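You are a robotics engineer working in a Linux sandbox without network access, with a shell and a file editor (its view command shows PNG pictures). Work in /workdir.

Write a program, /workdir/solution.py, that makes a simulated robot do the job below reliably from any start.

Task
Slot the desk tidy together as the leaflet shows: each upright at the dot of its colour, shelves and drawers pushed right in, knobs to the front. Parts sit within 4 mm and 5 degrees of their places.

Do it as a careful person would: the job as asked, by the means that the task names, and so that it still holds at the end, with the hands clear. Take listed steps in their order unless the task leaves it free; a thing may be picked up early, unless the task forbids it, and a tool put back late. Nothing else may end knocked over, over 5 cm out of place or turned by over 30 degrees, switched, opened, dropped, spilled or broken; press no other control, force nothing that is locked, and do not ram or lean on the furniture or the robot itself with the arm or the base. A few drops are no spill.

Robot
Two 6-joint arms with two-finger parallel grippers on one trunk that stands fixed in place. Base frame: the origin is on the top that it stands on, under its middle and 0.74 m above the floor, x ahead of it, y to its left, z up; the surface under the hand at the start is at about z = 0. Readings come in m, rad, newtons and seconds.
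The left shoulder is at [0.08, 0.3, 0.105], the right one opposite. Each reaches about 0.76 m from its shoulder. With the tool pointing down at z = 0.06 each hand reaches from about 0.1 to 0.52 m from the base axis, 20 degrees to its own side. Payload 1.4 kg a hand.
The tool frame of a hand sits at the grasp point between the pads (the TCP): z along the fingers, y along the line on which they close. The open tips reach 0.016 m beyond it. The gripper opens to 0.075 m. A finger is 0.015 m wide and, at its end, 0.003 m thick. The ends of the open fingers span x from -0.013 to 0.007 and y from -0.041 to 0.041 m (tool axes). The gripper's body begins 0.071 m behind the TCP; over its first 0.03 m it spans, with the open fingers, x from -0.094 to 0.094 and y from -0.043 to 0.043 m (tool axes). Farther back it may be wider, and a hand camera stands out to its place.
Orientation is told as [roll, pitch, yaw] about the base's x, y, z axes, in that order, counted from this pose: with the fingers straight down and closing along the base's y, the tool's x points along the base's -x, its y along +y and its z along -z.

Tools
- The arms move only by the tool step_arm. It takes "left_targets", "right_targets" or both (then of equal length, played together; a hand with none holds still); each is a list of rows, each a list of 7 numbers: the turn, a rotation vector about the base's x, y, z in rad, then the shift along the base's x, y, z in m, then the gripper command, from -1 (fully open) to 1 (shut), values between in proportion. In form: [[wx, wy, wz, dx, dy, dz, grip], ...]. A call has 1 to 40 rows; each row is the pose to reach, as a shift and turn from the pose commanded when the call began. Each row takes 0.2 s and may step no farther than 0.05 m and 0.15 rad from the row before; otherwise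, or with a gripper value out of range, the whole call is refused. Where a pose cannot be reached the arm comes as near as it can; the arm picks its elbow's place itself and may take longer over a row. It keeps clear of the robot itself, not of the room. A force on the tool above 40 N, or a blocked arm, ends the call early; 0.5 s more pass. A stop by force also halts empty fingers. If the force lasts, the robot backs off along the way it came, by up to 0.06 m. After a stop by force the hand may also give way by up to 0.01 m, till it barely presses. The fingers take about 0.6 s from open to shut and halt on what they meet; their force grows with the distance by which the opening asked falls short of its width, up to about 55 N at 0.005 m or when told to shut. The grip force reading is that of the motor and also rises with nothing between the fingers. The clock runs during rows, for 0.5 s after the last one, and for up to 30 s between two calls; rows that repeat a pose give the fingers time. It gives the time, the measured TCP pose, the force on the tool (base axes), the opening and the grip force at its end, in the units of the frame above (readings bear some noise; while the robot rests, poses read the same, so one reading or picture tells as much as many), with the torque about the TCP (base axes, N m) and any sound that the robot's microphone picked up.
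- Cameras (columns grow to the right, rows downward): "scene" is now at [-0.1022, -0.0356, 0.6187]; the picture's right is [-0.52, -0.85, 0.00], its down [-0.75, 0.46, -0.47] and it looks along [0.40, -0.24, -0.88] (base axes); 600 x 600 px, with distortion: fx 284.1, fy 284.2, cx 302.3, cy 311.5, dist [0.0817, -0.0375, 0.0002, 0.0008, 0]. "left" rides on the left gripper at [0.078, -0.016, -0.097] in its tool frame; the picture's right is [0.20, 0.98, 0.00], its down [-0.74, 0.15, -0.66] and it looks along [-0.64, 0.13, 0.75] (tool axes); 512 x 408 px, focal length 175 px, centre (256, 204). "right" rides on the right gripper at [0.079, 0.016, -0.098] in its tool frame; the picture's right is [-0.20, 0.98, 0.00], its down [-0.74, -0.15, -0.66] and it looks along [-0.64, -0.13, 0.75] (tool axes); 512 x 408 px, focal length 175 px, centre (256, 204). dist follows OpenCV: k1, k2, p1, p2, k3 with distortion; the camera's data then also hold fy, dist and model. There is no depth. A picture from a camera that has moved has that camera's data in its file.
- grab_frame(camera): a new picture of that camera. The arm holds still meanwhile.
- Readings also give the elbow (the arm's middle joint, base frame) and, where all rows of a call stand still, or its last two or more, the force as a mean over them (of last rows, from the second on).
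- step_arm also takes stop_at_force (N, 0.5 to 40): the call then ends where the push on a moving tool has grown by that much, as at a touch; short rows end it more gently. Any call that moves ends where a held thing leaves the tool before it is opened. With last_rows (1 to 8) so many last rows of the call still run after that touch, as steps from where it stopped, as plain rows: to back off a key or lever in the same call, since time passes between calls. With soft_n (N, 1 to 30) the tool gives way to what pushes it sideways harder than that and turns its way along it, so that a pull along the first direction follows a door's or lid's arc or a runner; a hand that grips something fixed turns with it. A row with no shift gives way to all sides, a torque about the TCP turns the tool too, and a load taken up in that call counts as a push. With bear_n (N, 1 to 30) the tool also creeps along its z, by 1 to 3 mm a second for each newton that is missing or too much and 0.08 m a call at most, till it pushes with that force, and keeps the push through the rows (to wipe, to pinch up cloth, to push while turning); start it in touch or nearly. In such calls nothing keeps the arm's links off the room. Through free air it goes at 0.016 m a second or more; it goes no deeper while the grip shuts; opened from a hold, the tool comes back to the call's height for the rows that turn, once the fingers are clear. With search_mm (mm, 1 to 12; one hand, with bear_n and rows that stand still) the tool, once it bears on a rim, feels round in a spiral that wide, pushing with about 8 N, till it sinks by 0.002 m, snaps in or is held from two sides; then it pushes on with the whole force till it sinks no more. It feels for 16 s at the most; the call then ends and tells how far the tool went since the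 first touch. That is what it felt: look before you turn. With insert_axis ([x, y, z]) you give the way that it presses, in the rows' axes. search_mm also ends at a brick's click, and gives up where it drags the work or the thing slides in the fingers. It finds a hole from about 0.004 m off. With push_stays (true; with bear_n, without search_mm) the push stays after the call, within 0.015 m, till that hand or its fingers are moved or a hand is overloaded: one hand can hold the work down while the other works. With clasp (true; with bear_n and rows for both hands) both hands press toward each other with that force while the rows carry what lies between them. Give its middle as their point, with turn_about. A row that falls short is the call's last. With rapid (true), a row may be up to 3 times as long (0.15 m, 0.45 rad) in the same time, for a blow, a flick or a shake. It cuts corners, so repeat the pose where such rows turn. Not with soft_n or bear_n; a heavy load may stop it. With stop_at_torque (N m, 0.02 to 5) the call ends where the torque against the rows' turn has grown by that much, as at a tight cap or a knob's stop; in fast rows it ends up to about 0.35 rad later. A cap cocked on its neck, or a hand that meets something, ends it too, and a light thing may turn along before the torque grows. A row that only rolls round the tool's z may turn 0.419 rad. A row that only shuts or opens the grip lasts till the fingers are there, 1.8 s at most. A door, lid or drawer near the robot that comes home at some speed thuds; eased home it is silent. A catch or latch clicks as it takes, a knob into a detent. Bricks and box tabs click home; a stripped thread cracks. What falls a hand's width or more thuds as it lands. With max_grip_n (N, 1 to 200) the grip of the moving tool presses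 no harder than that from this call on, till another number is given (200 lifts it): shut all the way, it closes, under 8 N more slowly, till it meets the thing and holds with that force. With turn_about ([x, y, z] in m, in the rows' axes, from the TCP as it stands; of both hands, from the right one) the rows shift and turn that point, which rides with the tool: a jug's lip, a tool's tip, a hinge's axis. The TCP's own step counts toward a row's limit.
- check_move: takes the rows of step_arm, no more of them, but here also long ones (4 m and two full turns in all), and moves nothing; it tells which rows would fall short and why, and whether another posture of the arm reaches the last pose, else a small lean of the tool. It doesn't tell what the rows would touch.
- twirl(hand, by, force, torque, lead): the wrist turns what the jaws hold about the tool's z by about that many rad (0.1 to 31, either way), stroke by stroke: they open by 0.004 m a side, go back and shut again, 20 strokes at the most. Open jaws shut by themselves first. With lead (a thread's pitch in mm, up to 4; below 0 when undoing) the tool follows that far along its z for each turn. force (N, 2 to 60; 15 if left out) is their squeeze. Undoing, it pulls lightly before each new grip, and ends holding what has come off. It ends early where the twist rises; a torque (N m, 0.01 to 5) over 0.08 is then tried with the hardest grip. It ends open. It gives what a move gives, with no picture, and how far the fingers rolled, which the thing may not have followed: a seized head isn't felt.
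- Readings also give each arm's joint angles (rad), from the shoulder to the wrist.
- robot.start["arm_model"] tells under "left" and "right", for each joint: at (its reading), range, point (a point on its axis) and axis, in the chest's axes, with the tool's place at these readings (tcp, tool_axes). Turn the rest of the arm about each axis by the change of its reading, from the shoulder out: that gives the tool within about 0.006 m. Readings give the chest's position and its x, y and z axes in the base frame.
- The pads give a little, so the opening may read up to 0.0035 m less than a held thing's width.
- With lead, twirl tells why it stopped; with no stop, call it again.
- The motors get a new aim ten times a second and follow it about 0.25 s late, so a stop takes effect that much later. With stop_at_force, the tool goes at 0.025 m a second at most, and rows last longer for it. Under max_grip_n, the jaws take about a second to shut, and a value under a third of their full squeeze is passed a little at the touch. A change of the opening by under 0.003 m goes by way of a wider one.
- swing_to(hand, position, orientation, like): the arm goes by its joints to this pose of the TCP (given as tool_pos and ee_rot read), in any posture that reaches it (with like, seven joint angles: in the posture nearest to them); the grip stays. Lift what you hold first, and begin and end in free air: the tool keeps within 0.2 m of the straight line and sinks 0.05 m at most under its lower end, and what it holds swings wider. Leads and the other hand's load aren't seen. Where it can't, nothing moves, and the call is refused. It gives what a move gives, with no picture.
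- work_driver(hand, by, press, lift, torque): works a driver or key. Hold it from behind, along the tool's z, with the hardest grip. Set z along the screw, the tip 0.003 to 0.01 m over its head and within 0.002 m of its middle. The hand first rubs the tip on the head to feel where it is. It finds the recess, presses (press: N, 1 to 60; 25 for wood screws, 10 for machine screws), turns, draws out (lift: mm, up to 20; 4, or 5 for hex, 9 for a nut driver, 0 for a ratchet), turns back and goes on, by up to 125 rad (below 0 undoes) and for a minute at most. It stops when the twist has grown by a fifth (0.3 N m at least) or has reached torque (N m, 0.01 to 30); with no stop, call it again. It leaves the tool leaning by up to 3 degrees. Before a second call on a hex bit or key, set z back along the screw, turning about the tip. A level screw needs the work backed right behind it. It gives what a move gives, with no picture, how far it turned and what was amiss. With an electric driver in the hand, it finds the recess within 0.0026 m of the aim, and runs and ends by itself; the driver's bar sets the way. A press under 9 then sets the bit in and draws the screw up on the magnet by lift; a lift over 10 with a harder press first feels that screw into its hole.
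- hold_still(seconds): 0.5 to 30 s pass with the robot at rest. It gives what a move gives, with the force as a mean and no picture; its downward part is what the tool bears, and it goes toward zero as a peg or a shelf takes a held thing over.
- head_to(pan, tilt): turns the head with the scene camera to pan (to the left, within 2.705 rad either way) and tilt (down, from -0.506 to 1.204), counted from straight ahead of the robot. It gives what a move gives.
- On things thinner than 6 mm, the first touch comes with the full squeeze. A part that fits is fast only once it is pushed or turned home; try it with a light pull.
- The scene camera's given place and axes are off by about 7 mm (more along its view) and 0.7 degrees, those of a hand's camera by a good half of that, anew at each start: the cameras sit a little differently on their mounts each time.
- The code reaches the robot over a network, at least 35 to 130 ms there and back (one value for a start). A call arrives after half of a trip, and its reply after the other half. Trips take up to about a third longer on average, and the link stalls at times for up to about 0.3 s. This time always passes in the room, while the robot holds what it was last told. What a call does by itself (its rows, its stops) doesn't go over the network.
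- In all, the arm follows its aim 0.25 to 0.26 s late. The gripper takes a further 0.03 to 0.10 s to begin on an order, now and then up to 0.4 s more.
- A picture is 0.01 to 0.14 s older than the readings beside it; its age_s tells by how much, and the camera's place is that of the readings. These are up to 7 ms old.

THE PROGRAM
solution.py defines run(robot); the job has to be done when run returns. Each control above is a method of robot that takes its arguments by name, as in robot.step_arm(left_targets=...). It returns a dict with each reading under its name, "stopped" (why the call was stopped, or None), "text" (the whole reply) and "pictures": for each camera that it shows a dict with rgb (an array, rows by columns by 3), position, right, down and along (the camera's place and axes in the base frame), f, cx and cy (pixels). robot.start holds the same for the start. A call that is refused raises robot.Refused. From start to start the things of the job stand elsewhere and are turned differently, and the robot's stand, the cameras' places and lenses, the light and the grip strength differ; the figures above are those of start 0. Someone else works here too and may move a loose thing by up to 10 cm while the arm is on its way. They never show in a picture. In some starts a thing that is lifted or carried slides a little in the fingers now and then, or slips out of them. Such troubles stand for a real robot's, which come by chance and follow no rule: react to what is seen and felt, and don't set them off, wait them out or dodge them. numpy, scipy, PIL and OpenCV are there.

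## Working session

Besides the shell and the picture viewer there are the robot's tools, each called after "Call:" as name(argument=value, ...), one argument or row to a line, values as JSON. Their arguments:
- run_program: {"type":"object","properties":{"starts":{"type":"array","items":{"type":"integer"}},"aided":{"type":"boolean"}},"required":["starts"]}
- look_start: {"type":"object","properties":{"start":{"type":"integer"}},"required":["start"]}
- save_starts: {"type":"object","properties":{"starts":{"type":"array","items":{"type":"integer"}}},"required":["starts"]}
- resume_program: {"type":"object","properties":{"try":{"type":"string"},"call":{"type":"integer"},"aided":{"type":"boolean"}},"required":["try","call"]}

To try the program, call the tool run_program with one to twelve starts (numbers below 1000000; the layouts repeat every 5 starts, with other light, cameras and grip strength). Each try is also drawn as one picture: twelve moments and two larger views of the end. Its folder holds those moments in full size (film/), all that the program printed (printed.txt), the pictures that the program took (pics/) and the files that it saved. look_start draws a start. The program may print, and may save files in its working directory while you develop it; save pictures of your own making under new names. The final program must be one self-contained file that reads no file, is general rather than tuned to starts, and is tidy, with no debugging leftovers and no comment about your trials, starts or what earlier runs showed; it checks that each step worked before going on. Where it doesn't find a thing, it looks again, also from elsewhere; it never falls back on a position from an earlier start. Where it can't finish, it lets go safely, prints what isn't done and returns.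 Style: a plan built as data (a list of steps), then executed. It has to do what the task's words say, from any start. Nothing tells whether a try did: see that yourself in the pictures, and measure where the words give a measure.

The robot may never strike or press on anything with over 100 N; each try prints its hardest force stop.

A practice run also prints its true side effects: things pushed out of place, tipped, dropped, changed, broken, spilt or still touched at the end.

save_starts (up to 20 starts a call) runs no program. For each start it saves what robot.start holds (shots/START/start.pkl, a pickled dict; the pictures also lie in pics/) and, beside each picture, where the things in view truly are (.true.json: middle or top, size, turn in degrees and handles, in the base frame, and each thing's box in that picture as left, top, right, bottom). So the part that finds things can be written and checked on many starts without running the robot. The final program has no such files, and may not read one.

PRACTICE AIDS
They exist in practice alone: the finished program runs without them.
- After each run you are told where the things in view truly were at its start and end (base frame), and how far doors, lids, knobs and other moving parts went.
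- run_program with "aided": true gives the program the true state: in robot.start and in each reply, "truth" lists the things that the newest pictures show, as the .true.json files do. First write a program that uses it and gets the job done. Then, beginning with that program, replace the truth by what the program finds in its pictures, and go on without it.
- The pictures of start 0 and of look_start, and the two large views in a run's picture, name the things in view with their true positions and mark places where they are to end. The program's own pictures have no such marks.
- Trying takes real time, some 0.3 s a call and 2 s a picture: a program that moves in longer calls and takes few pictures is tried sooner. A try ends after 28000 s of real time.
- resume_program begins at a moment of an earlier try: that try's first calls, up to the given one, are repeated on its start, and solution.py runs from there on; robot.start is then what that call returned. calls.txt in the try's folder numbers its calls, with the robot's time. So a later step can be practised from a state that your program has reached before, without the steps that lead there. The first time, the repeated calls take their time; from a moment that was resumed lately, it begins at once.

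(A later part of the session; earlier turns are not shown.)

```bash
cd /workdir; ls; ls dev src; wc -l src/*.py; cat dev/stub.py
```

```text
debug.txt
dev
pics
runs
shots
solution.py
src
start0
v
dev:
build.sh
c1.py
c10.py
c11.py
c2.py
c3.py
c4.py
c5.py
c6.py
c7.py
c8.py
c9.py
chk.py
d007.pkl
d1.py
d2.py
d2.sh
debug.txt
dry.py
e1.py
e2.py
e3.py
e4.py
e5.py
e6.py
ed.py
f1.py
f2.py
final.py
holds.sh
k1.py
k2.py
k3.py
k4.py
kin0.py
l.sh
lib.py
log.pkl
m1.py
m10.py
m11.py
m12.py
m13.py
m14.py
m15.py
m16.py
m17.py
m18.py
m19.py
m2.py
m20.py
m21.py
m22.py
m3.py
m4.py
m5.py
m6.py
m7.py
m8.py
m9.py
many.sh
mode.py
mont.py
mounts.pkl
o.sh
one.py
p1.py
p_tmp.py
phys.py
prelude.py
pv.py
r1.py
r2.py
r3.py
r4.py
r5.py
r6.py
r7.py
rnd.sh
rs.sh
s1.py
s2.py
s3.py
s4.py
sl.py
sq.sh
src_old
stub.py
stubs.sh
sum.sh
t1.py
t2.py
t3.py
t4.py
t5.py
t6.py
t7.py
t8.py
t9.py
tl.sh
tr.py
trace.pkl
v1.py
v2.py
v3.py
v4.py
x1.py
x2.py
x3.py
x4.py
xbase.py
zoom.py

src:
_head.py
a_geom.py
b_shape.py
c_parts.py
d_vision.py
e_kin.py
f_room.py
g_arm.py
h_bench.py
i_survey.py
j_kinds.py
k_choose.py
l_handle.py
m_tuck.py
n_run.py
     6 src/_head.py
   121 src/a_geom.py
   210 src/b_shape.py
    94 src/c_parts.py
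   418 src/d_vision.py
   119 src/e_kin.py
   201 src/f_room.py
   203 src/g_arm.py
   303 src/h_bench.py
    99 src/i_survey.py
   145 src/j_kinds.py
   343 src/k_choose.py
   190 src/l_handle.py
   312 src/m_tuck.py
    84 src/n_run.py
  2848 total
"""kinematic stand-in: python3 stub.py START"""
import sys,pickle,time,os
import types
mod=types.ModuleType('sol'); sys.modules['sol']=mod; g=mod.__dict__; g['STUB']=1
exec(compile(open(os.environ.get('SOL','/workdir/solution.py')).read(),'/workdir/solution.py','exec'),g); globals().update({k:v for k,v in g.items() if not k.startswith('__')})
BAND=np.array([6,15,15,14,12,12])*1e-3
class Robot:
    class Refused(Exception): pass
    def __init__(s,n):
        s.start=pickle.load(open(f'/workdir/shots/{n}/start.pkl','rb')); s.r=dict(s.start); s.t=0
        s.pose={h:frame(Rotation.from_euler('xyz',s.r[h+'_ee_rot']).as_matrix()@TOOL_DOWN,s.r[h+'_tool_pos']) for h in HANDS}
        s.q={h:Linkage(h).joints(s.pose[h]) for h in HANDS}
        s.mount={h:inverse(s.pose[h])@View(s.start['pictures'][h]).read for h in HANDS}
        s.thick={h:0 for h in HANDS}; s.looks=0; s.w={}; s.calls=0
    def step_arm(s,**k):
        s.calls+=1
        for h in HANDS:
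            if h+'_targets' not in k: continue
            rows=np.array(k[h+'_targets']); assert len(rows)<=40 and np.isfinite(rows).all()
            P=s.pose[h]; prev=P
            for r in rows:
                Q=frame(turn(r[:3])@P[:3,:3],P[:3,3]+r[3:6]); d=pose_twist(inverse(prev)@Q); prev=Q
                assert norm(d[:3])<=.05 and norm(d[3:])<=.15,d
                c=Linkage(h).joints(Q); assert np.isfinite(c).all(); BAND=Linkage(h).friction(c)*1.05; s.q[h]=np.clip(s.q[h],c-BAND,c+BAND)
            s.pose[h]=Q; Q=Linkage(h).pose(s.q[h]); s.t+=.2*len(rows)+.6
            w=(1-r[6])/2*.075
            if w==0 and s.w.setdefault(h,.075)>0:
                s.thick[h]=0; Q0=Q; Q=B[0].arms[HANDS.index(h)].link.pose(s.q[h])
                for t in B[0].known():
                    y=np.arange(-s.w[h]/2,s.w[h]/2,.0002); ins=t.shape.contains(apply(inverse(t.pose)@Q,np.c_[0*y,y,0*y+(.0125 if t.name=='base' else .009)]))
                    if 'upright' in t.name: ins=t.shape.hull.distance(apply(inverse(t.pose)@Q,np.c_[0*y,y,0*y+.009]))<0
                    if 'shelf' in t.name and t.name!='shelf rest': ins=np.any([t.shape.contains(apply(inverse(t.pose)@Q,np.c_[0*y,y,0*y+z])) for z in (.006,.009,.013)],0)
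                    if ins.any() and t.name not in ('long holder','short holder','shelf rest'): s.thick[h]=max(s.thick[h],np.ptp(y[ins])-.0005)
            if g.get('LOST',[0])[0]: s.thick[h]=0
            Q=Linkage(h).pose(s.q[h]); s.w[h]=w; s.r.update({h+'_tool_pos':Q[:3,3].tolist(),h+'_ee_rot':Rotation.from_matrix(Q[:3,:3]@TOOL_DOWN).as_euler('xyz').tolist(),h+'_opening':w if w else s.thick[h],'t':s.t})
        return dict(s.r)
    def grab_frame(s,camera):
        s.looks+=1
        p=dict(s.start['pictures'][camera])
        if camera!='scene':
            C=Linkage(camera).pose(s.q[camera])@s.mount[camera]; p.update(position=C[:3,3],right=C[:3,0],down=C[:3,1],along=C[:3,2])
        return {'pictures':{camera:p}}
    def __getattr__(s,k): return lambda **kw: dict(s.r)
class FakeFit(Fit):
    def __init__(s,view,bodies,twists,others=(),reach=10,traced=None):
        s.amounts=np.zeros(twists.shape[1]); s.motion=np.eye(4); s.quality=.9; s.count=300; s.doubt=twists@twists.T*1e-2
g['Fit']=FakeFit
N=int(sys.argv[1]); B=[]
rng=np.random.default_rng(int(sys.argv[2]) if len(sys.argv)>2 else 0); DY=float(sys.argv[3]) if len(sys.argv)>3 else 0
def random_layout(dy):
    L={k:np.array(v,float) for k,v in LAYOUTS.items()}; kit=g['_kit'](); out={}
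    for v in L.values(): v[0,1]+=.4
    cols=[Linkage(h).column for h in HANDS]+[(h,np.eye(4)) for h in TRUNK]
    def free(k,P,m):
        pts=apply(P,kit[k].shape.hull.dots(.01))[None]
        return gaps_to(cols+[(kit[j].shape.hull,p) for j,p in out.items() if j!=k],pts).min()>m and pts[0,:,0].max()<.53
    for k,v in L.items():
        lo,hi=v[:,:2].min(0)-.012,v[:,:2].max(0)+.012
        for _ in range(999):
            x,y=rng.uniform(lo,hi); P=on_table(x,y+dy,rng.uniform(-122,-55)*DEG)
            if free(k,P,.015): break
        out[k]=P
    if rng.random()<.5:
        k=rng.choice(['base','pink drawer','mint drawer','purple drawer'])
        for _ in range(99):
            a=rng.uniform(0,6.28); d=rng.uniform(.04,.1); P=shift(d*np.cos(a),d*np.sin(a))@out[k]
            if free(k,P,.005): out[k]=P; print('moved',k); break
    print('layout',dy,{k:tw(p)[[0,1,5]].round().tolist() for k,p in out.items()}); return out
RANDOM=random_layout(DY) if 'RND' in os.environ else None
def locate(self,view,root,area,tilt):
    if RANDOM and not B:
        for a in self.arms: a.link.correct(np.r_[rng.normal(size=6)*(.5,.5,.6,2.3,1.5,2.7),0,0,0])
    B[:]=[self]
    if RANDOM: return RANDOM[root.name],.9
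    x,y,w=LAYOUTS[root.name][N%5]; e=rng.normal(size=3)*(len(sys.argv)>2)
    return on_table(x+e[0]*.006,y+DY+e[1]*.006,(w+e[2]*6)*DEG)@shift(y=0.006*('drawer' in root.name)),0.9
Bench.locate=locate
def sort_uprights(b,v):
    for c,x in (('green',-57),('red',-19),('blue',19),('yellow',57)): b.things[c+' upright'].seat=at(x)
    return True
def enter(t):
    t.hold.arm.settle(t.tool(t.values(u=0,v=0,skew=0,tilt=0,w=0))); t.hold.arm.settle(t.tool(t.values(u=0,v=0,skew=0,tilt=0,w=t.hold.depth))); return True
Tuck.enter=enter
g['depth_in_picture']=lambda b,v,st:(.9,st.kind.depth if st.kind is PANEL else st.depth_of(b.fitted[st].seat))
g['likely_bearing']=lambda v,G,t:np.zeros(t.shape[1]); g['leaflet_zones']=lambda v:[leaflet_zone(-1,1)]; g['sort_uprights']=sort_uprights; g['keep']=lambda *a:None; g['save_log']=lambda:None
def fake_lie(views,body,others,lumps,area):
    b=B[0]; part=[t for t in b.things.values() if t.shape is body[0]][0]; c=part.middle
    flats={'upright':[Y*1.57,-Y*1.57,0*X],'rail':[X*1.57,-X*1.57],'panel':[X*1.57,-X*1.57],'board':[0*X],'drawer':[Y*1.57,-X*1.57,Y*3.14,0*X]}.get(part.name.split()[-1],[0*X]); flat=flats[rng.integers(len(flats))]
    for _ in range(3000):
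        P=spin(z=rng.uniform(0,6.28) if flat.any() else heading(body[1]))@spin(*flat)@shift(*-part.shape.middle); P=shift(*c[:2]+rng.normal(size=2)*.08,-apply(P,part.shape.hull.corners)[:,2].min())@P
        if gaps_round(b,P[None],part.shape.hull.dots(.01),[part])[0]>0.02 and apply(P,part.shape.middle)[0]>.16: break
    return .9,P
g['likely_lie']=fake_lie
_refit=Bench.refit; Bench.refit=lambda s,v,p,sp,q: q!=0.6 and _refit(s,v,p,sp,q)
if 'STOP' in os.environ:
    del g['PLAN'][2:]; g['attempt']=lambda b,s:s.action(b,s)
t=time.time(); r=Robot(N); g['run'](r); print('cpu',time.time()-t,'sim',r.t,'looks',r.looks,'calls',r.calls)
```

```bash
cd /workdir; cat src/n_run.py; cat dev/e6.py dev/e4.py dev/build.sh dev/stubs.sh
```

```text
# ---------------------------------------------------------------- the plan

def fitting(title, parts, kind, home):
    return Step(title, fit_part, parts, kind, home)


FITTINGS = [
    fitting("stand the back board in the base", ("back board",), BOARD, at(y=BOARD_Y)),
    *[fitting(f"stand the {colour} upright at its dot", (colour + " upright",), UPRIGHT, at(x)) for colour, x in SLOT_X.items()],
    fitting("slot the panda rail over the uprights", ("panda rail",), RAIL, at(0, RAIL_Y, 120)),
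    fitting("slide the lemon panel down the middle", ("lemon panel",), PANEL, at(0, PANEL_Y, 20)),
    fitting("push in the left shelf", SHELVES, SHELF, at(-66.5, -3, SHELF_LEVELS[0] + 0.3)),
    fitting("push in the lower right shelf", SHELVES, SHELF, at(66.5, -3, SHELF_LEVELS[0] + 0.3)),
    fitting("push in the upper right shelf", SHELVES, SHELF, at(66.5, -3, SHELF_LEVELS[1] + 0.3)),
    fitting("push in the pink drawer", ("pink drawer",), DRAWER, at(-66.5, -3, 20)),
    fitting("push in the mint drawer", ("mint drawer",), DRAWER, at(66.5, -3, 20)),
    fitting("push in the purple drawer", ("purple drawer",), DRAWER, at(66.5, -3, SHELF_LEVELS[0] + 6.1)),
]

PLAN = [
    Step("find the parts", survey),
    Step("set the base down within reach", place_base),
    *FITTINGS,
    Step("check the shelves and drawers", check_slides),
    Step("press the back board upright", right_board, kind=BOARD_TOP, home=at(y=BOARD_Y)),
]


# ---------------------------------------------------------------- carrying it out

def recover(bench, step):
    """After trouble: gets hands and things into a state from which a step can begin anew."""
    hold, spots = bench.hold, []
    if hold and hold.is_firm and (hold.kind in (SHELF, DRAWER) or not hold.depth):
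        put_away(bench)
    if bench.hold and not hold.is_firm:
        spots = [hold.part.middle]
        release(bench, *hold.origin)
    for part in [hold.part] if spots else bench.carried(Ground) * (hold is None):
        with suppress(Trouble):
            seek(bench, part, *spots)
    if step.action is place_base:
        for root in bench.standing():
            bench.inspect(root)
    bench.stand_back()
    if step is FITTINGS[0] and bench.hold is None and not bench.fitted:
        place_base(bench, step)


def attempt(bench, step):
    for tries_left in (3, 2, 1, 0):
        try:
            return step.action(bench, step)
        except Trouble as trouble:
            if not tries_left:
                raise
            print(f"Trying again to {step.title}: {trouble}.")
            debug("TROUBLE", trouble)
            recover(bench, step)


def let_go(bench):
    """Puts away what a hand still holds, and takes both hands clear."""
    if bench.hold:
        put_away(bench)
    if bench.hold and not bench.hold.is_firm:
        with suppress(Trouble):
            release(bench, *bench.hold.origin)
    for arm in bench.arms:
        with suppress(Trouble):
            bench.park(arm)


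def run(robot):
    bench = Bench(robot)
    for number, step in enumerate(PLAN):
        try:
            debug("STEP", number, step.title, checkpoint(bench, number))
            attempt(bench, step)
        except Trouble as trouble:
            let_go(bench)
            print(f"Stopped: {trouble}. Not done:", "; ".join(step.title for step in PLAN[number:]))
            return
    print("The desk tidy is together.")
# drop test: the whole logic, with a drop after the first lift of some parts
FAR_AT, ARMED, LOST = [None], [False], [False]
_move, _pick = Arm.move, pick
def move(arm, path):
    if FAR_AT[0] is None: return _move(arm, path)
    path = np.array(path); pos = arm.link.pose(path)[:, :3, 3]
    n = int(np.searchsorted(np.r_[0, np.cumsum(norm(np.diff(pos, axis=0)))], FAR_AT[0]))
    if np.abs(path[-1] - PARKED).max() < .1: return _move(arm, path)
    if n > 1: _move(arm, path[:n])
    debug('DROP', round(FAR_AT[0], 2), tw(arm.pose)); FAR_AT[0] = None
    arm.set_fingers(min(arm.opening + 0.008, 0.075)); arm.send([arm.aim] * 3); LOST[0] = True; arm.set_fingers(0); LOST[0] = False
    raise Trouble('dropped')
Arm.move = move
def pick(b, hold):
    ok = _pick(b, hold)
    if ok and ARMED[0]: ARMED[0] = False; FAR_AT[0] = max(RNG.uniform(-0.04, 0.22), 0)
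    return ok
def run(robot):
    global RNG
    b = Bench(robot); RNG = np.random.default_rng(SEED + int(abs(robot.start['left_tool_pos'][0] * 1e4 + robot.start['right_tool_pos'][1] * 1e4 + robot.start['pictures']['scene']['rgb'].sum())))
    mode = MODE or 'AB'[int(RNG.integers(2))]
    todo = {'A': [(0, 0), (1, 1), (3, 1), (4, 1), (5, 1), (6, 1), (2, 1)], 'B': [(k, k > 6) for k in range(15)], 'C': [(k, k > 2) for k in range(15)]}[mode]
    try:
        for number, drop in todo:
            step = PLAN[number]; ARMED[0] = drop
            debug('STEP', number, step.title, checkpoint(b, number))
            try:
                attempt(b, step); print(mode, number, 'ok', round(NOW[0]))
            except Trouble as t:
                print(mode, number, 'FAILED', t, round(NOW[0])); debug('FAILED', t); FAR_AT[0] = None; let_go(b)
                if number < 2 or b.hold: return
    finally: save_log()
PEEK = False
def peek(t, tag, play=None):
    a = t.hold.arm; F = t.mouth[:3, :3].T @ a.force * t.signs; m = t.measured; seen = ''
    if PEEK and play != 0:
        with supposing(t.bench):
            view = a.look(); b = t.bench; r = b.base
            fit = Fit(view, b.group(r, r.pose), freedom(view.pose, 2, 0.6), b.strangers(r), 8)
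            r.seat = fit.motion @ r.pose
            refit_held(b, t.hold, view); seen = t.measured
    debug(f'  > {tag:8s}', m, 'F', F.round(1), 'seen', seen)
_run = run
def run(robot):
    try: _run(robot)
    finally: save_log()
def peek_push(b, a, step, depth): debug('  > nudge', round(depth, 1), ((b.base.pose @ step.mouth)[:3, :3].T @ a.force).round(1))
#!/bin/bash
cd /workdir; cat src/[a-y]_*.py dev/prelude.py "$@" > solution.py
#!/bin/bash
cd /workdir/dev
echo "${STARTS:-0 6 2 3 4}" | tr ' ' '\n' | OMP_NUM_THREADS=1 OPENBLAS_NUM_THREADS=1 xargs -P2 -I{} sh -c "python3 stub.py {} $* > /tmp/s{}.txt 2>&1"
for n in ${STARTS:-0 6 2 3 4}; do echo "--- $n: poses tried $(grep -c 'base pose' /tmp/s$n.txt)"; grep "base pose" /tmp/s$n.txt | tail -1 | cut -c1-170; grep -E "Stopped|cpu|Error|File|together|route failed" /tmp/s$n.txt | cut -c1-150 | tail -5; done
```

```bash
cd /workdir; cat src/_head.py src/j_kinds.py src/l_handle.py
```

```text
"""Slots the desk tidy together.

Solid models of the kit are laid on the edges in the cameras' pictures. That tells where things stand and, bit by
bit, how the arms truly differ from their readings. PLAN, near the end, lists the steps; run carries them out.
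"""

# ---------------------------------------------------------------- how each kind of part is held and fitted

@dataclass(frozen=True, eq=False)
class Grip:
    """The tool's pose on a part, the fingers' opening round it and on it (mm), the most that it is worth,
    and the direction in which the open fingers come off."""

    pose: np.ndarray
    opening: float
    thickness: float
    worth: float = 0.25
    way_out: tuple = (0, 0, 1)


@dataclass(frozen=True, eq=False)
class Kind:
    """Lengths are in mm and angles in degrees; poses and points are in the part's own frame.

    end is the middle of the end that goes in first, with x across the part's thickness, y along the end and
    z the way in. half is that end's half size, and depth the way from the slot's mouth to home.
    """

    grips: list
    lift: float
    end: np.ndarray = None
    half: tuple = (0, 0)
    depth: float = 0
    least_hold: float = 0
    run_up: float = 6
    stand_off: float = 0
    corners: tuple = ((1, 1), (-1, -1), (1, -1), (-1, 1))
    tilt: tuple = (6, 0)
    inset: tuple = (3, 0)
    backing: float = 0
    weigh: float = 0
    touch: tuple = (1.5, 1.5)
    force: float = 1.5
    wiggle: float = 0.7
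    push_at: tuple = None
    spare_grips: tuple = ()
    waists: tuple = ()
    offsets: tuple = (0, 0, -1, 1, 1, -1, 0, 0)
    straddle: float = 0

    @property
    def slides_level(self):
        return abs(self.end[2, 2]) < 0.5


def end_frame(point, across, way):
    return at(*point) @ frame(np.c_[across, cross(way, across), way])


def plate_grips(opening, *rows):
    """Grips from above on a plate that faces y, looking along it either way: (offset, height, lean)."""
    return [Grip(grip_pose((side * x, 0, z), 90 - 90 * side, lean), opening, 6) for x, z, lean in rows for side in (1, -1)]


def tip_grips(point, leans, *sizes, facing=90):
    """Grips told by the point where the fingertips come."""
    return [Grip(grip_pose(point, facing, lean) @ at(z=-16), *sizes) for lean in leans]


def waists(axis, thickness, *points):
    """Places at which a part is so thick along an axis, and may be pinched from any side."""
    return [(axis, thickness, point) for point in points]


@cache
def pinches(kind, shape):
    """The grips on a part's waists with which the open hand stays off the part."""
    grips = []
    for (axis, thickness, point), lean, roll in product(kind.waists, np.arange(0, 360, 22.5) * DEG, (0, np.pi)):
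        opening, depth = min(thickness + 20, 75), 3 - 6 * min(abs(np.sin(lean)), abs(np.cos(lean)))
        pose = end_frame(point, np.roll(axis, -1), np.roll(axis, 1)) @ spin(y=lean) @ spin(z=roll) @ at(z=depth - 16)
        edges = np.concatenate([apply(inverse(pose @ at(z=-back)), shape.points) for back in (0, 10, 25)])
        if min(hull.distance(edges).min() for hull in gripper_hulls(opening)) > 2 * MM:
            grips.append(Grip(pose, opening, thickness, 0.25 * (opening - thickness) / 20 + 0.05, tuple(-pose[:3, 2])))
    return grips


def slot_grips(x, y, leans, *sizes):
    """Grips on the base with the fingers in two of its slots."""
    return [Grip(grip_pose((x, side * y - 3, 24), -90 * side, lean), *sizes) for lean in leans for side in (-1, 1)]


BASE = Kind(slot_grips(0, 0, (0, 12, 22, 30, -15), 69, 64) + slot_grips(-66.5, 0, (0, 15, -15), 56, 51, 0.06)
            + slot_grips(66.5, 0, (0, 15, -15), 56, 51, 0.06), 25)
BOARD = Kind(plate_grips(24, *[(-10, 92, lean) for lean in (12, 0, 25)], *[(-10, 108, lean) for lean in (38, -12, 50)],
                         (-50, 92, 12), (-50, 108, 38)), 26,
             end_frame((0, 0, 6), Y, -Z), (3, 80), 14, 14, tilt=(7, 3), inset=(3, 4), push_at=(0, 0, 124),
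             waists=waists(Y, 6, *grid((-78, 0, 78), [0], (35, 100))))
BOARD_TOP = replace(BOARD, end=end_frame((0, -3, 116), X, -Y), depth=6, force=1, push_at=(0, 3, 118))
UPRIGHT = Kind([Grip(grip_pose((0, y, z), facing, lean), 24, 9) for y, z, facing, lean in (
    (-8, 122, 90, 12), (-8, 124, 90, 0), (-12, 118, 90, 25), (-15, 115, 90, 37), (-20, 110, 90, 50), (-25, 105, 90, 62),
    (8, 126, -90, 0), (8, 126, -90, 15), (8, 126, -90, 30))], 26,
    end_frame((0, -3, 6), X, -Z), (4.5, 33), 14, 14, stand_off=25, corners=((1, 1), (-1, 1)), tilt=(7, 7), inset=(3, 0), backing=6, wiggle=1.2, push_at=(0, 9, 148),
    waists=waists(Y, 66, (0, -3, 10)) + waists(X, 9, *grid([0], (-22, 22), (35, 83)), (0, 0, 126)))
RAIL = Kind(plate_grips(24, (0, 48, 15), (0, 48, 0), (-10, 42, 15), (0, 48, 30), (0, 48, 45), (0, 50, 55), (0, 35, 0), (0, 35, 12), (-60, 32, 30), (-60, 32, 45)), 26,
            end_frame((0, 0, 14), Y, -Z), (3, 100), 14, 12, run_up=20, tilt=(8, 0), wiggle=0.5, push_at=(0, 0, 66),
            offsets=(0, 2, -2, 0, -3.5, 3.5, 1, -1), straddle=14,
            waists=waists(Z, 40, *grid((-66, 66), [0], [20])) + waists(Y, 6, *grid((-70, 0, 70), [0], [20])))
PANEL = Kind(plate_grips(22, (0, 56, 28), (-10, 58, 15), (-15, 45, 15), (-15, 45, 30), (-22, 68, 0), (0, 56, 45), (-20, 34, 15), (8, 35, 0), (0, 35, 10)), 26,
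             end_frame((0, 0, 0), Y, -Z), (3, 35), 103, 25, run_up=8, corners=((1, 1),), tilt=(1.5, 0), inset=(2, 0), touch=(-1, 0), push_at=(0, 0, 62),
             waists=waists(X, 70, (0, 0, 12), (0, 0, 37)) + waists(Z, 63, (0, 0, 31.5))
             + waists(Y, 6, *grid((-18, 18), [0], (18, 52))))
SHELF = Kind([grip for lean, y in ((25, -39), (15, -39), (35, -37), (5, -38), (45, -34.5))
              for grip in tip_grips((0, y, -5), [lean], 72, 57)], 22,
             end_frame((0, 45, 3), -Z, Y), (3, 28.5), 90, 22,
             corners=((1, 1), (-1, 1)), tilt=(7, 0), touch=(3, 1), force=1, wiggle=1.2, push_at=(0, -45, 3),
             spare_grips=tip_grips((0, 38, -2), (0, -15, 15, -30), 72, 57) + tip_grips((0, 0, 2), (0, 15, 30, -15), 72, 57, 0.03),
             waists=waists(X, 57, *grid([0], (-28, 0, 28), [3])) + waists(Z, 6, *grid((-12, 12), (-28, 28), [3])))
DRAWER = Kind(tip_grips((0, -32, 8), (25, 35, 15, 45, 5), 68, 49), 22, end_frame((0, 44, 17.5), X, Y), (24.5, 17.5), 89, 34,
              corners=((1, 1), (-1, 1)), tilt=(6, 6), inset=(2, 5), weigh=0.8, touch=(4, 0.6), force=1, push_at=(0, -56, 18),
              spare_grips=tip_grips((0, 0, 8), (0, 20, -20, 40), 68, 49) + tip_grips((0, 30, 8), (0, -20, -35), 68, 49)
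              + [grip for x in (-23, 23) for grip in tip_grips((x, 0, 19), (0, 20, -20, 40), 16, 3, 0.05)]
              + [grip for facing in (0, 180) for grip in tip_grips((0, 42.5, 19), (0, 20), 16, 3, 0.05, facing=facing)],
              waists=waists(X, 49, *grid([0], (-28, 0, 28), [17])) + waists(Z, 35, *grid((-12, 12), (-28, 28), [17.5])))


@dataclass(frozen=True, eq=False)
class Step:
    """One line of the plan: an action, and for a part: which ones would do, their kind and the home in the base."""

    title: str
    action: object
    parts: tuple = ()
    kind: Kind = None
    home: np.ndarray = None

    @cached_property
    def mouth(self):
        """Where the part's leading end enters, in the base's frame."""
        return self.home @ self.kind.end @ at(z=-self.kind.depth)

    def seat(self, depth, corner=(0, 0)):
        """The part's pose in the base at some depth, tilted so that a corner leads."""
        tilt = np.multiply(self.kind.tilt, corner) * DEG
        return self.mouth @ at(z=depth) @ spin(tilt[1], -tilt[0]) @ inverse(self.kind.end)

    def depth_of(self, seat):
        """How far in the middle of the leading end is, for a pose of the part in the base."""
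        return (inverse(self.mouth) @ seat @ self.kind.end)[2, 3] / MM


# ---------------------------------------------------------------- taking up and putting down

def drawn_back(hold, tool, clearance):
    """A tool pose at the part, drawn back until the fingertips are some mm clear of it."""
    way_out = hold.part.pose[:3, :3] @ hold.grip.way_out
    depth = min(np.max((hold.part.corners - tool[:3, 3]) @ way_out), 45 * MM)
    return hold.arm.link.eased(shift(*way_out * max(depth + (16 + clearance) * MM, 0)) @ tool)


def over(hold, clearance):
    return drawn_back(hold, hold.tool, clearance)


def check_grip(hold):
    if not hold.is_firm:
        debug("grip", hold.arm.opening)
        raise Trouble(f"the {hold.part.name} is not between the fingers")


def refit_held(bench, hold, view):
    """Learns from a picture whether a part has slid down or swung round in the fingers; tells if it was found."""
    arm, part, fits = hold.arm, hold.part, []
    near_finger = [0, 1, 2] if arm.hand == "left" else [3, 4, 5]
    view.blind = view.covered(apply(arm.pose, gripper_lumps(arm.opening)[near_finger + [6, 7]]), 1)
    others = [thing.body for thing in bench.known() if thing is not part]
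    taken, closing = arm.pose @ hold.first_seat, arm.pose[:3, 1]
    up = taken[:3, :3] @ hold.grip.way_out
    pads = frame(np.c_[cross(closing, up), closing, up], apply(arm.pose, 8 * MM * Z))
    for start, shifts, turns, reach in ((arm.pose @ hold.last_seat, (0.7, 0.4, 0.8), (0.5, 0.5, 0.5), 4),
                                        (at(*-3 * up) @ taken, (2, 0.4, 5), (0.5, 3, 0.5), 24),
                                        (at(*-5 * up) @ taken, (3, 0.5, 9), (0.7, 10, 0.7), 44)):
        fit = Fit(view, [(part.shape, start)], freedom(pads, shifts, turns), others, reach, HeldOutline)
        fits.append((fit.quality - 0.045 * len(fits), fit.motion @ start))
        debug("  held", part.name, round(fit.quality, 2), fit.count, tw(inverse(pads) @ fits[-1][1] @ inverse(taken) @ pads))
        keep("held", view, [(part.shape, start)], others, fit)
        if len(fits) > 1 and max(quality for quality, _ in fits) > 0.62:
            break
    quality, pose = max(fits, key=lambda entry: entry[0])
    if quality > 0.35:
        part.seat = inverse(arm.pose) @ pose
        if quality > fits[0][0]:
            hold.last_seat = part.seat
    return quality > 0.35


def close_in(bench, hold):
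    """Brings the open fingers round a part; tells False if that has been moved or the hand cannot get there."""
    arm, part, root, expected = hold.arm, hold.part, hold.part.root, hold.part.pose
    arm.set_fingers(hold.grip.opening * MM)
    bench.reach(arm, over(hold, 35))
    if not bench.sight(arm, root):
        arm.shun(arm.link.joints(hold.tool))
        if root.carrier is None:
            bench.inspect(root)
        elif root.carrier is Ground:
            seek(bench, root)
        return False
    if apart(expected, part.pose) > 0.025:
        return False
    arm.glide(over(hold, 8))
    view = bench.sight(arm, root)
    if not view or apart(expected, part.pose) > 0.03:
        return False
    if part is not root and not bench.refit(view, part, SEATED, 0.35):
        seek(bench, part)
        return False
    if arm.settle(over(hold, 6), tolerance=1.3 * MM) < 5 * MM:
        arm.glide(hold.tool, 0.005)
        if apart(arm.pose, hold.tool) < 10 * MM:
            return True
        arm.glide(over(hold, 8))
    arm.shun(arm.link.joints(hold.tool))
    return False


def pick(bench, hold):
    """Takes a part up, or out of the other hand; tells False if the hold has to be chosen anew."""
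    arm, part, root = hold.arm, hold.part, hold.part.root
    try:
        if not close_in(bench, hold):
            return False
    except Trouble:
        arm.shun(arm.link.joints(hold.tool))
        raise
    arm.set_fingers(0)
    astray = pose_twist(inverse(arm.pose) @ hold.tool)
    debug("gripped", part.name, tw(twist_pose(astray)), arm.opening)
    hold.origin = bench.hold.origin if bench.hold else (part.carrier, part.seat)
    hold.first_seat = hold.last_seat = twist_pose(astray * (1, 0, 1, 0, 1, 0)) @ inverse(hold.grip.pose)
    if bench.hold and not hold.is_firm:
        arm.set_fingers(hold.grip.opening * MM)
        arm.glide(over(hold, 20))
        return False
    if bench.hold:
        release(bench, arm, hold.first_seat)
    part.put(arm, hold.first_seat)
    bench.hold = hold
    check_grip(hold)
    lifted = at(z=hold.kind.lift) @ arm.pose
    arm.glide(between(arm.pose, lifted, 0.6), 0.004)
    arm.settle(arm.link.eased(lifted, 0), tolerance=4 * MM)
    bench.doubt.widen(root, (1, 1, 0.3))
    check_grip(hold)
    if not refit_held(bench, hold, arm.look()):
        raise Trouble(f"the {part.name} does not show in the hand")
    return True


def release(bench, carrier, seat):
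    """Opens the fingers round the held part, which now sits in a carrier or on the table, and lifts them clear."""
    hold, bench.hold = bench.hold, None
    arm, part = hold.arm, hold.part
    arm.relax()
    if carrier is None:
        bench.stand(part, seat, 4)
    else:
        part.put(carrier, seat)
    arm.set_fingers(min(hold.grip.thickness + 10, hold.grip.opening) * MM)
    arm.glide(drawn_back(hold, arm.pose, 10), 0.006)


def set_down(bench, carrier, seat):
    """Puts the held part down in a carrier or on the table, feeling round a little if it stays up."""
    hold = bench.hold
    arm, part = hold.arm, hold.part

    def tool(x=0, y=0, z=0):
        return at(x, y, z) @ (seat if carrier is None else carrier.pose @ seat) @ inverse(part.seat)

    bench.reach(arm, tool(z=hold.kind.lift))
    check_grip(hold)
    view = arm.look()
    if isinstance(carrier, Thing):
        bench.find(arm, view, carrier)
    refit_held(bench, hold, view)
    for x, y in ((0, 0), (1, 1), (-1, -1), (1, -1), (-1, 1)):
        arm.settle(arm.link.eased(tool(x, y, hold.kind.lift - 5)), tolerance=2 * MM)
        arm.glide(tool(x, y, -4), 0.003)
        if (arm.pose - tool())[2, 3] < 9 * MM:
            break
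    release(bench, carrier, seat)
    bench.sight(arm, part.root)


def hold_out(bench, pose):
    """Takes the held part to a pose in the air."""
    hold = bench.hold
    bench.reach(hold.arm, pose @ inverse(hold.part.seat))
    check_grip(hold)
    refit_held(bench, hold, hold.arm.look())


def put_away(bench):
    """Puts the held part back where it came from, or else on the table."""
    hold = bench.hold
    places = table_places(bench, hold.part)
    rooms = hand_room(hold.arm, places @ inverse(hold.part.seat))
    for carrier, seat in [hold.origin] + [(None, pose) for pose in places[np.argsort(-rooms)[:30:10]]]:
        pose = seat if carrier is None else carrier.pose @ seat
        if bench.hold and hold.is_firm and is_clear(bench, hold, pose[None], -4 * MM):
            with suppress(Trouble):
                set_down(bench, carrier, seat)


def place_base(bench, step):
    """Carries the base to where the hands have room for all steps."""
    for _ in range(4):
        goal = best_base_pose(bench)
        hold, pose = best_carry(bench, goal)
        if pick(bench, hold):
            set_down(bench, None, pose)
            if apart(pose, goal) < 0.02 and rehearse(bench, bench.base.pose, SCANT / 2):
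                return
    raise Trouble("the base cannot be brought within reach")


def fetch(bench, step):
    """Takes up a part for a step, by way of another place or hand if it cannot go straight to the tidy."""
    for _ in range(10):
        move = best_move(bench, step, ENOUGH, False) or best_move(bench, step, SCANT, True)
        if move is None:
            raise Trouble(f"no hand can bring the {step.parts[0]} to its place")
        hold, interlude = move
        if pick(bench, hold):
            if interlude is None:
                return
            interlude()
    raise Trouble(f"the {step.parts[0]} cannot be taken up")
```

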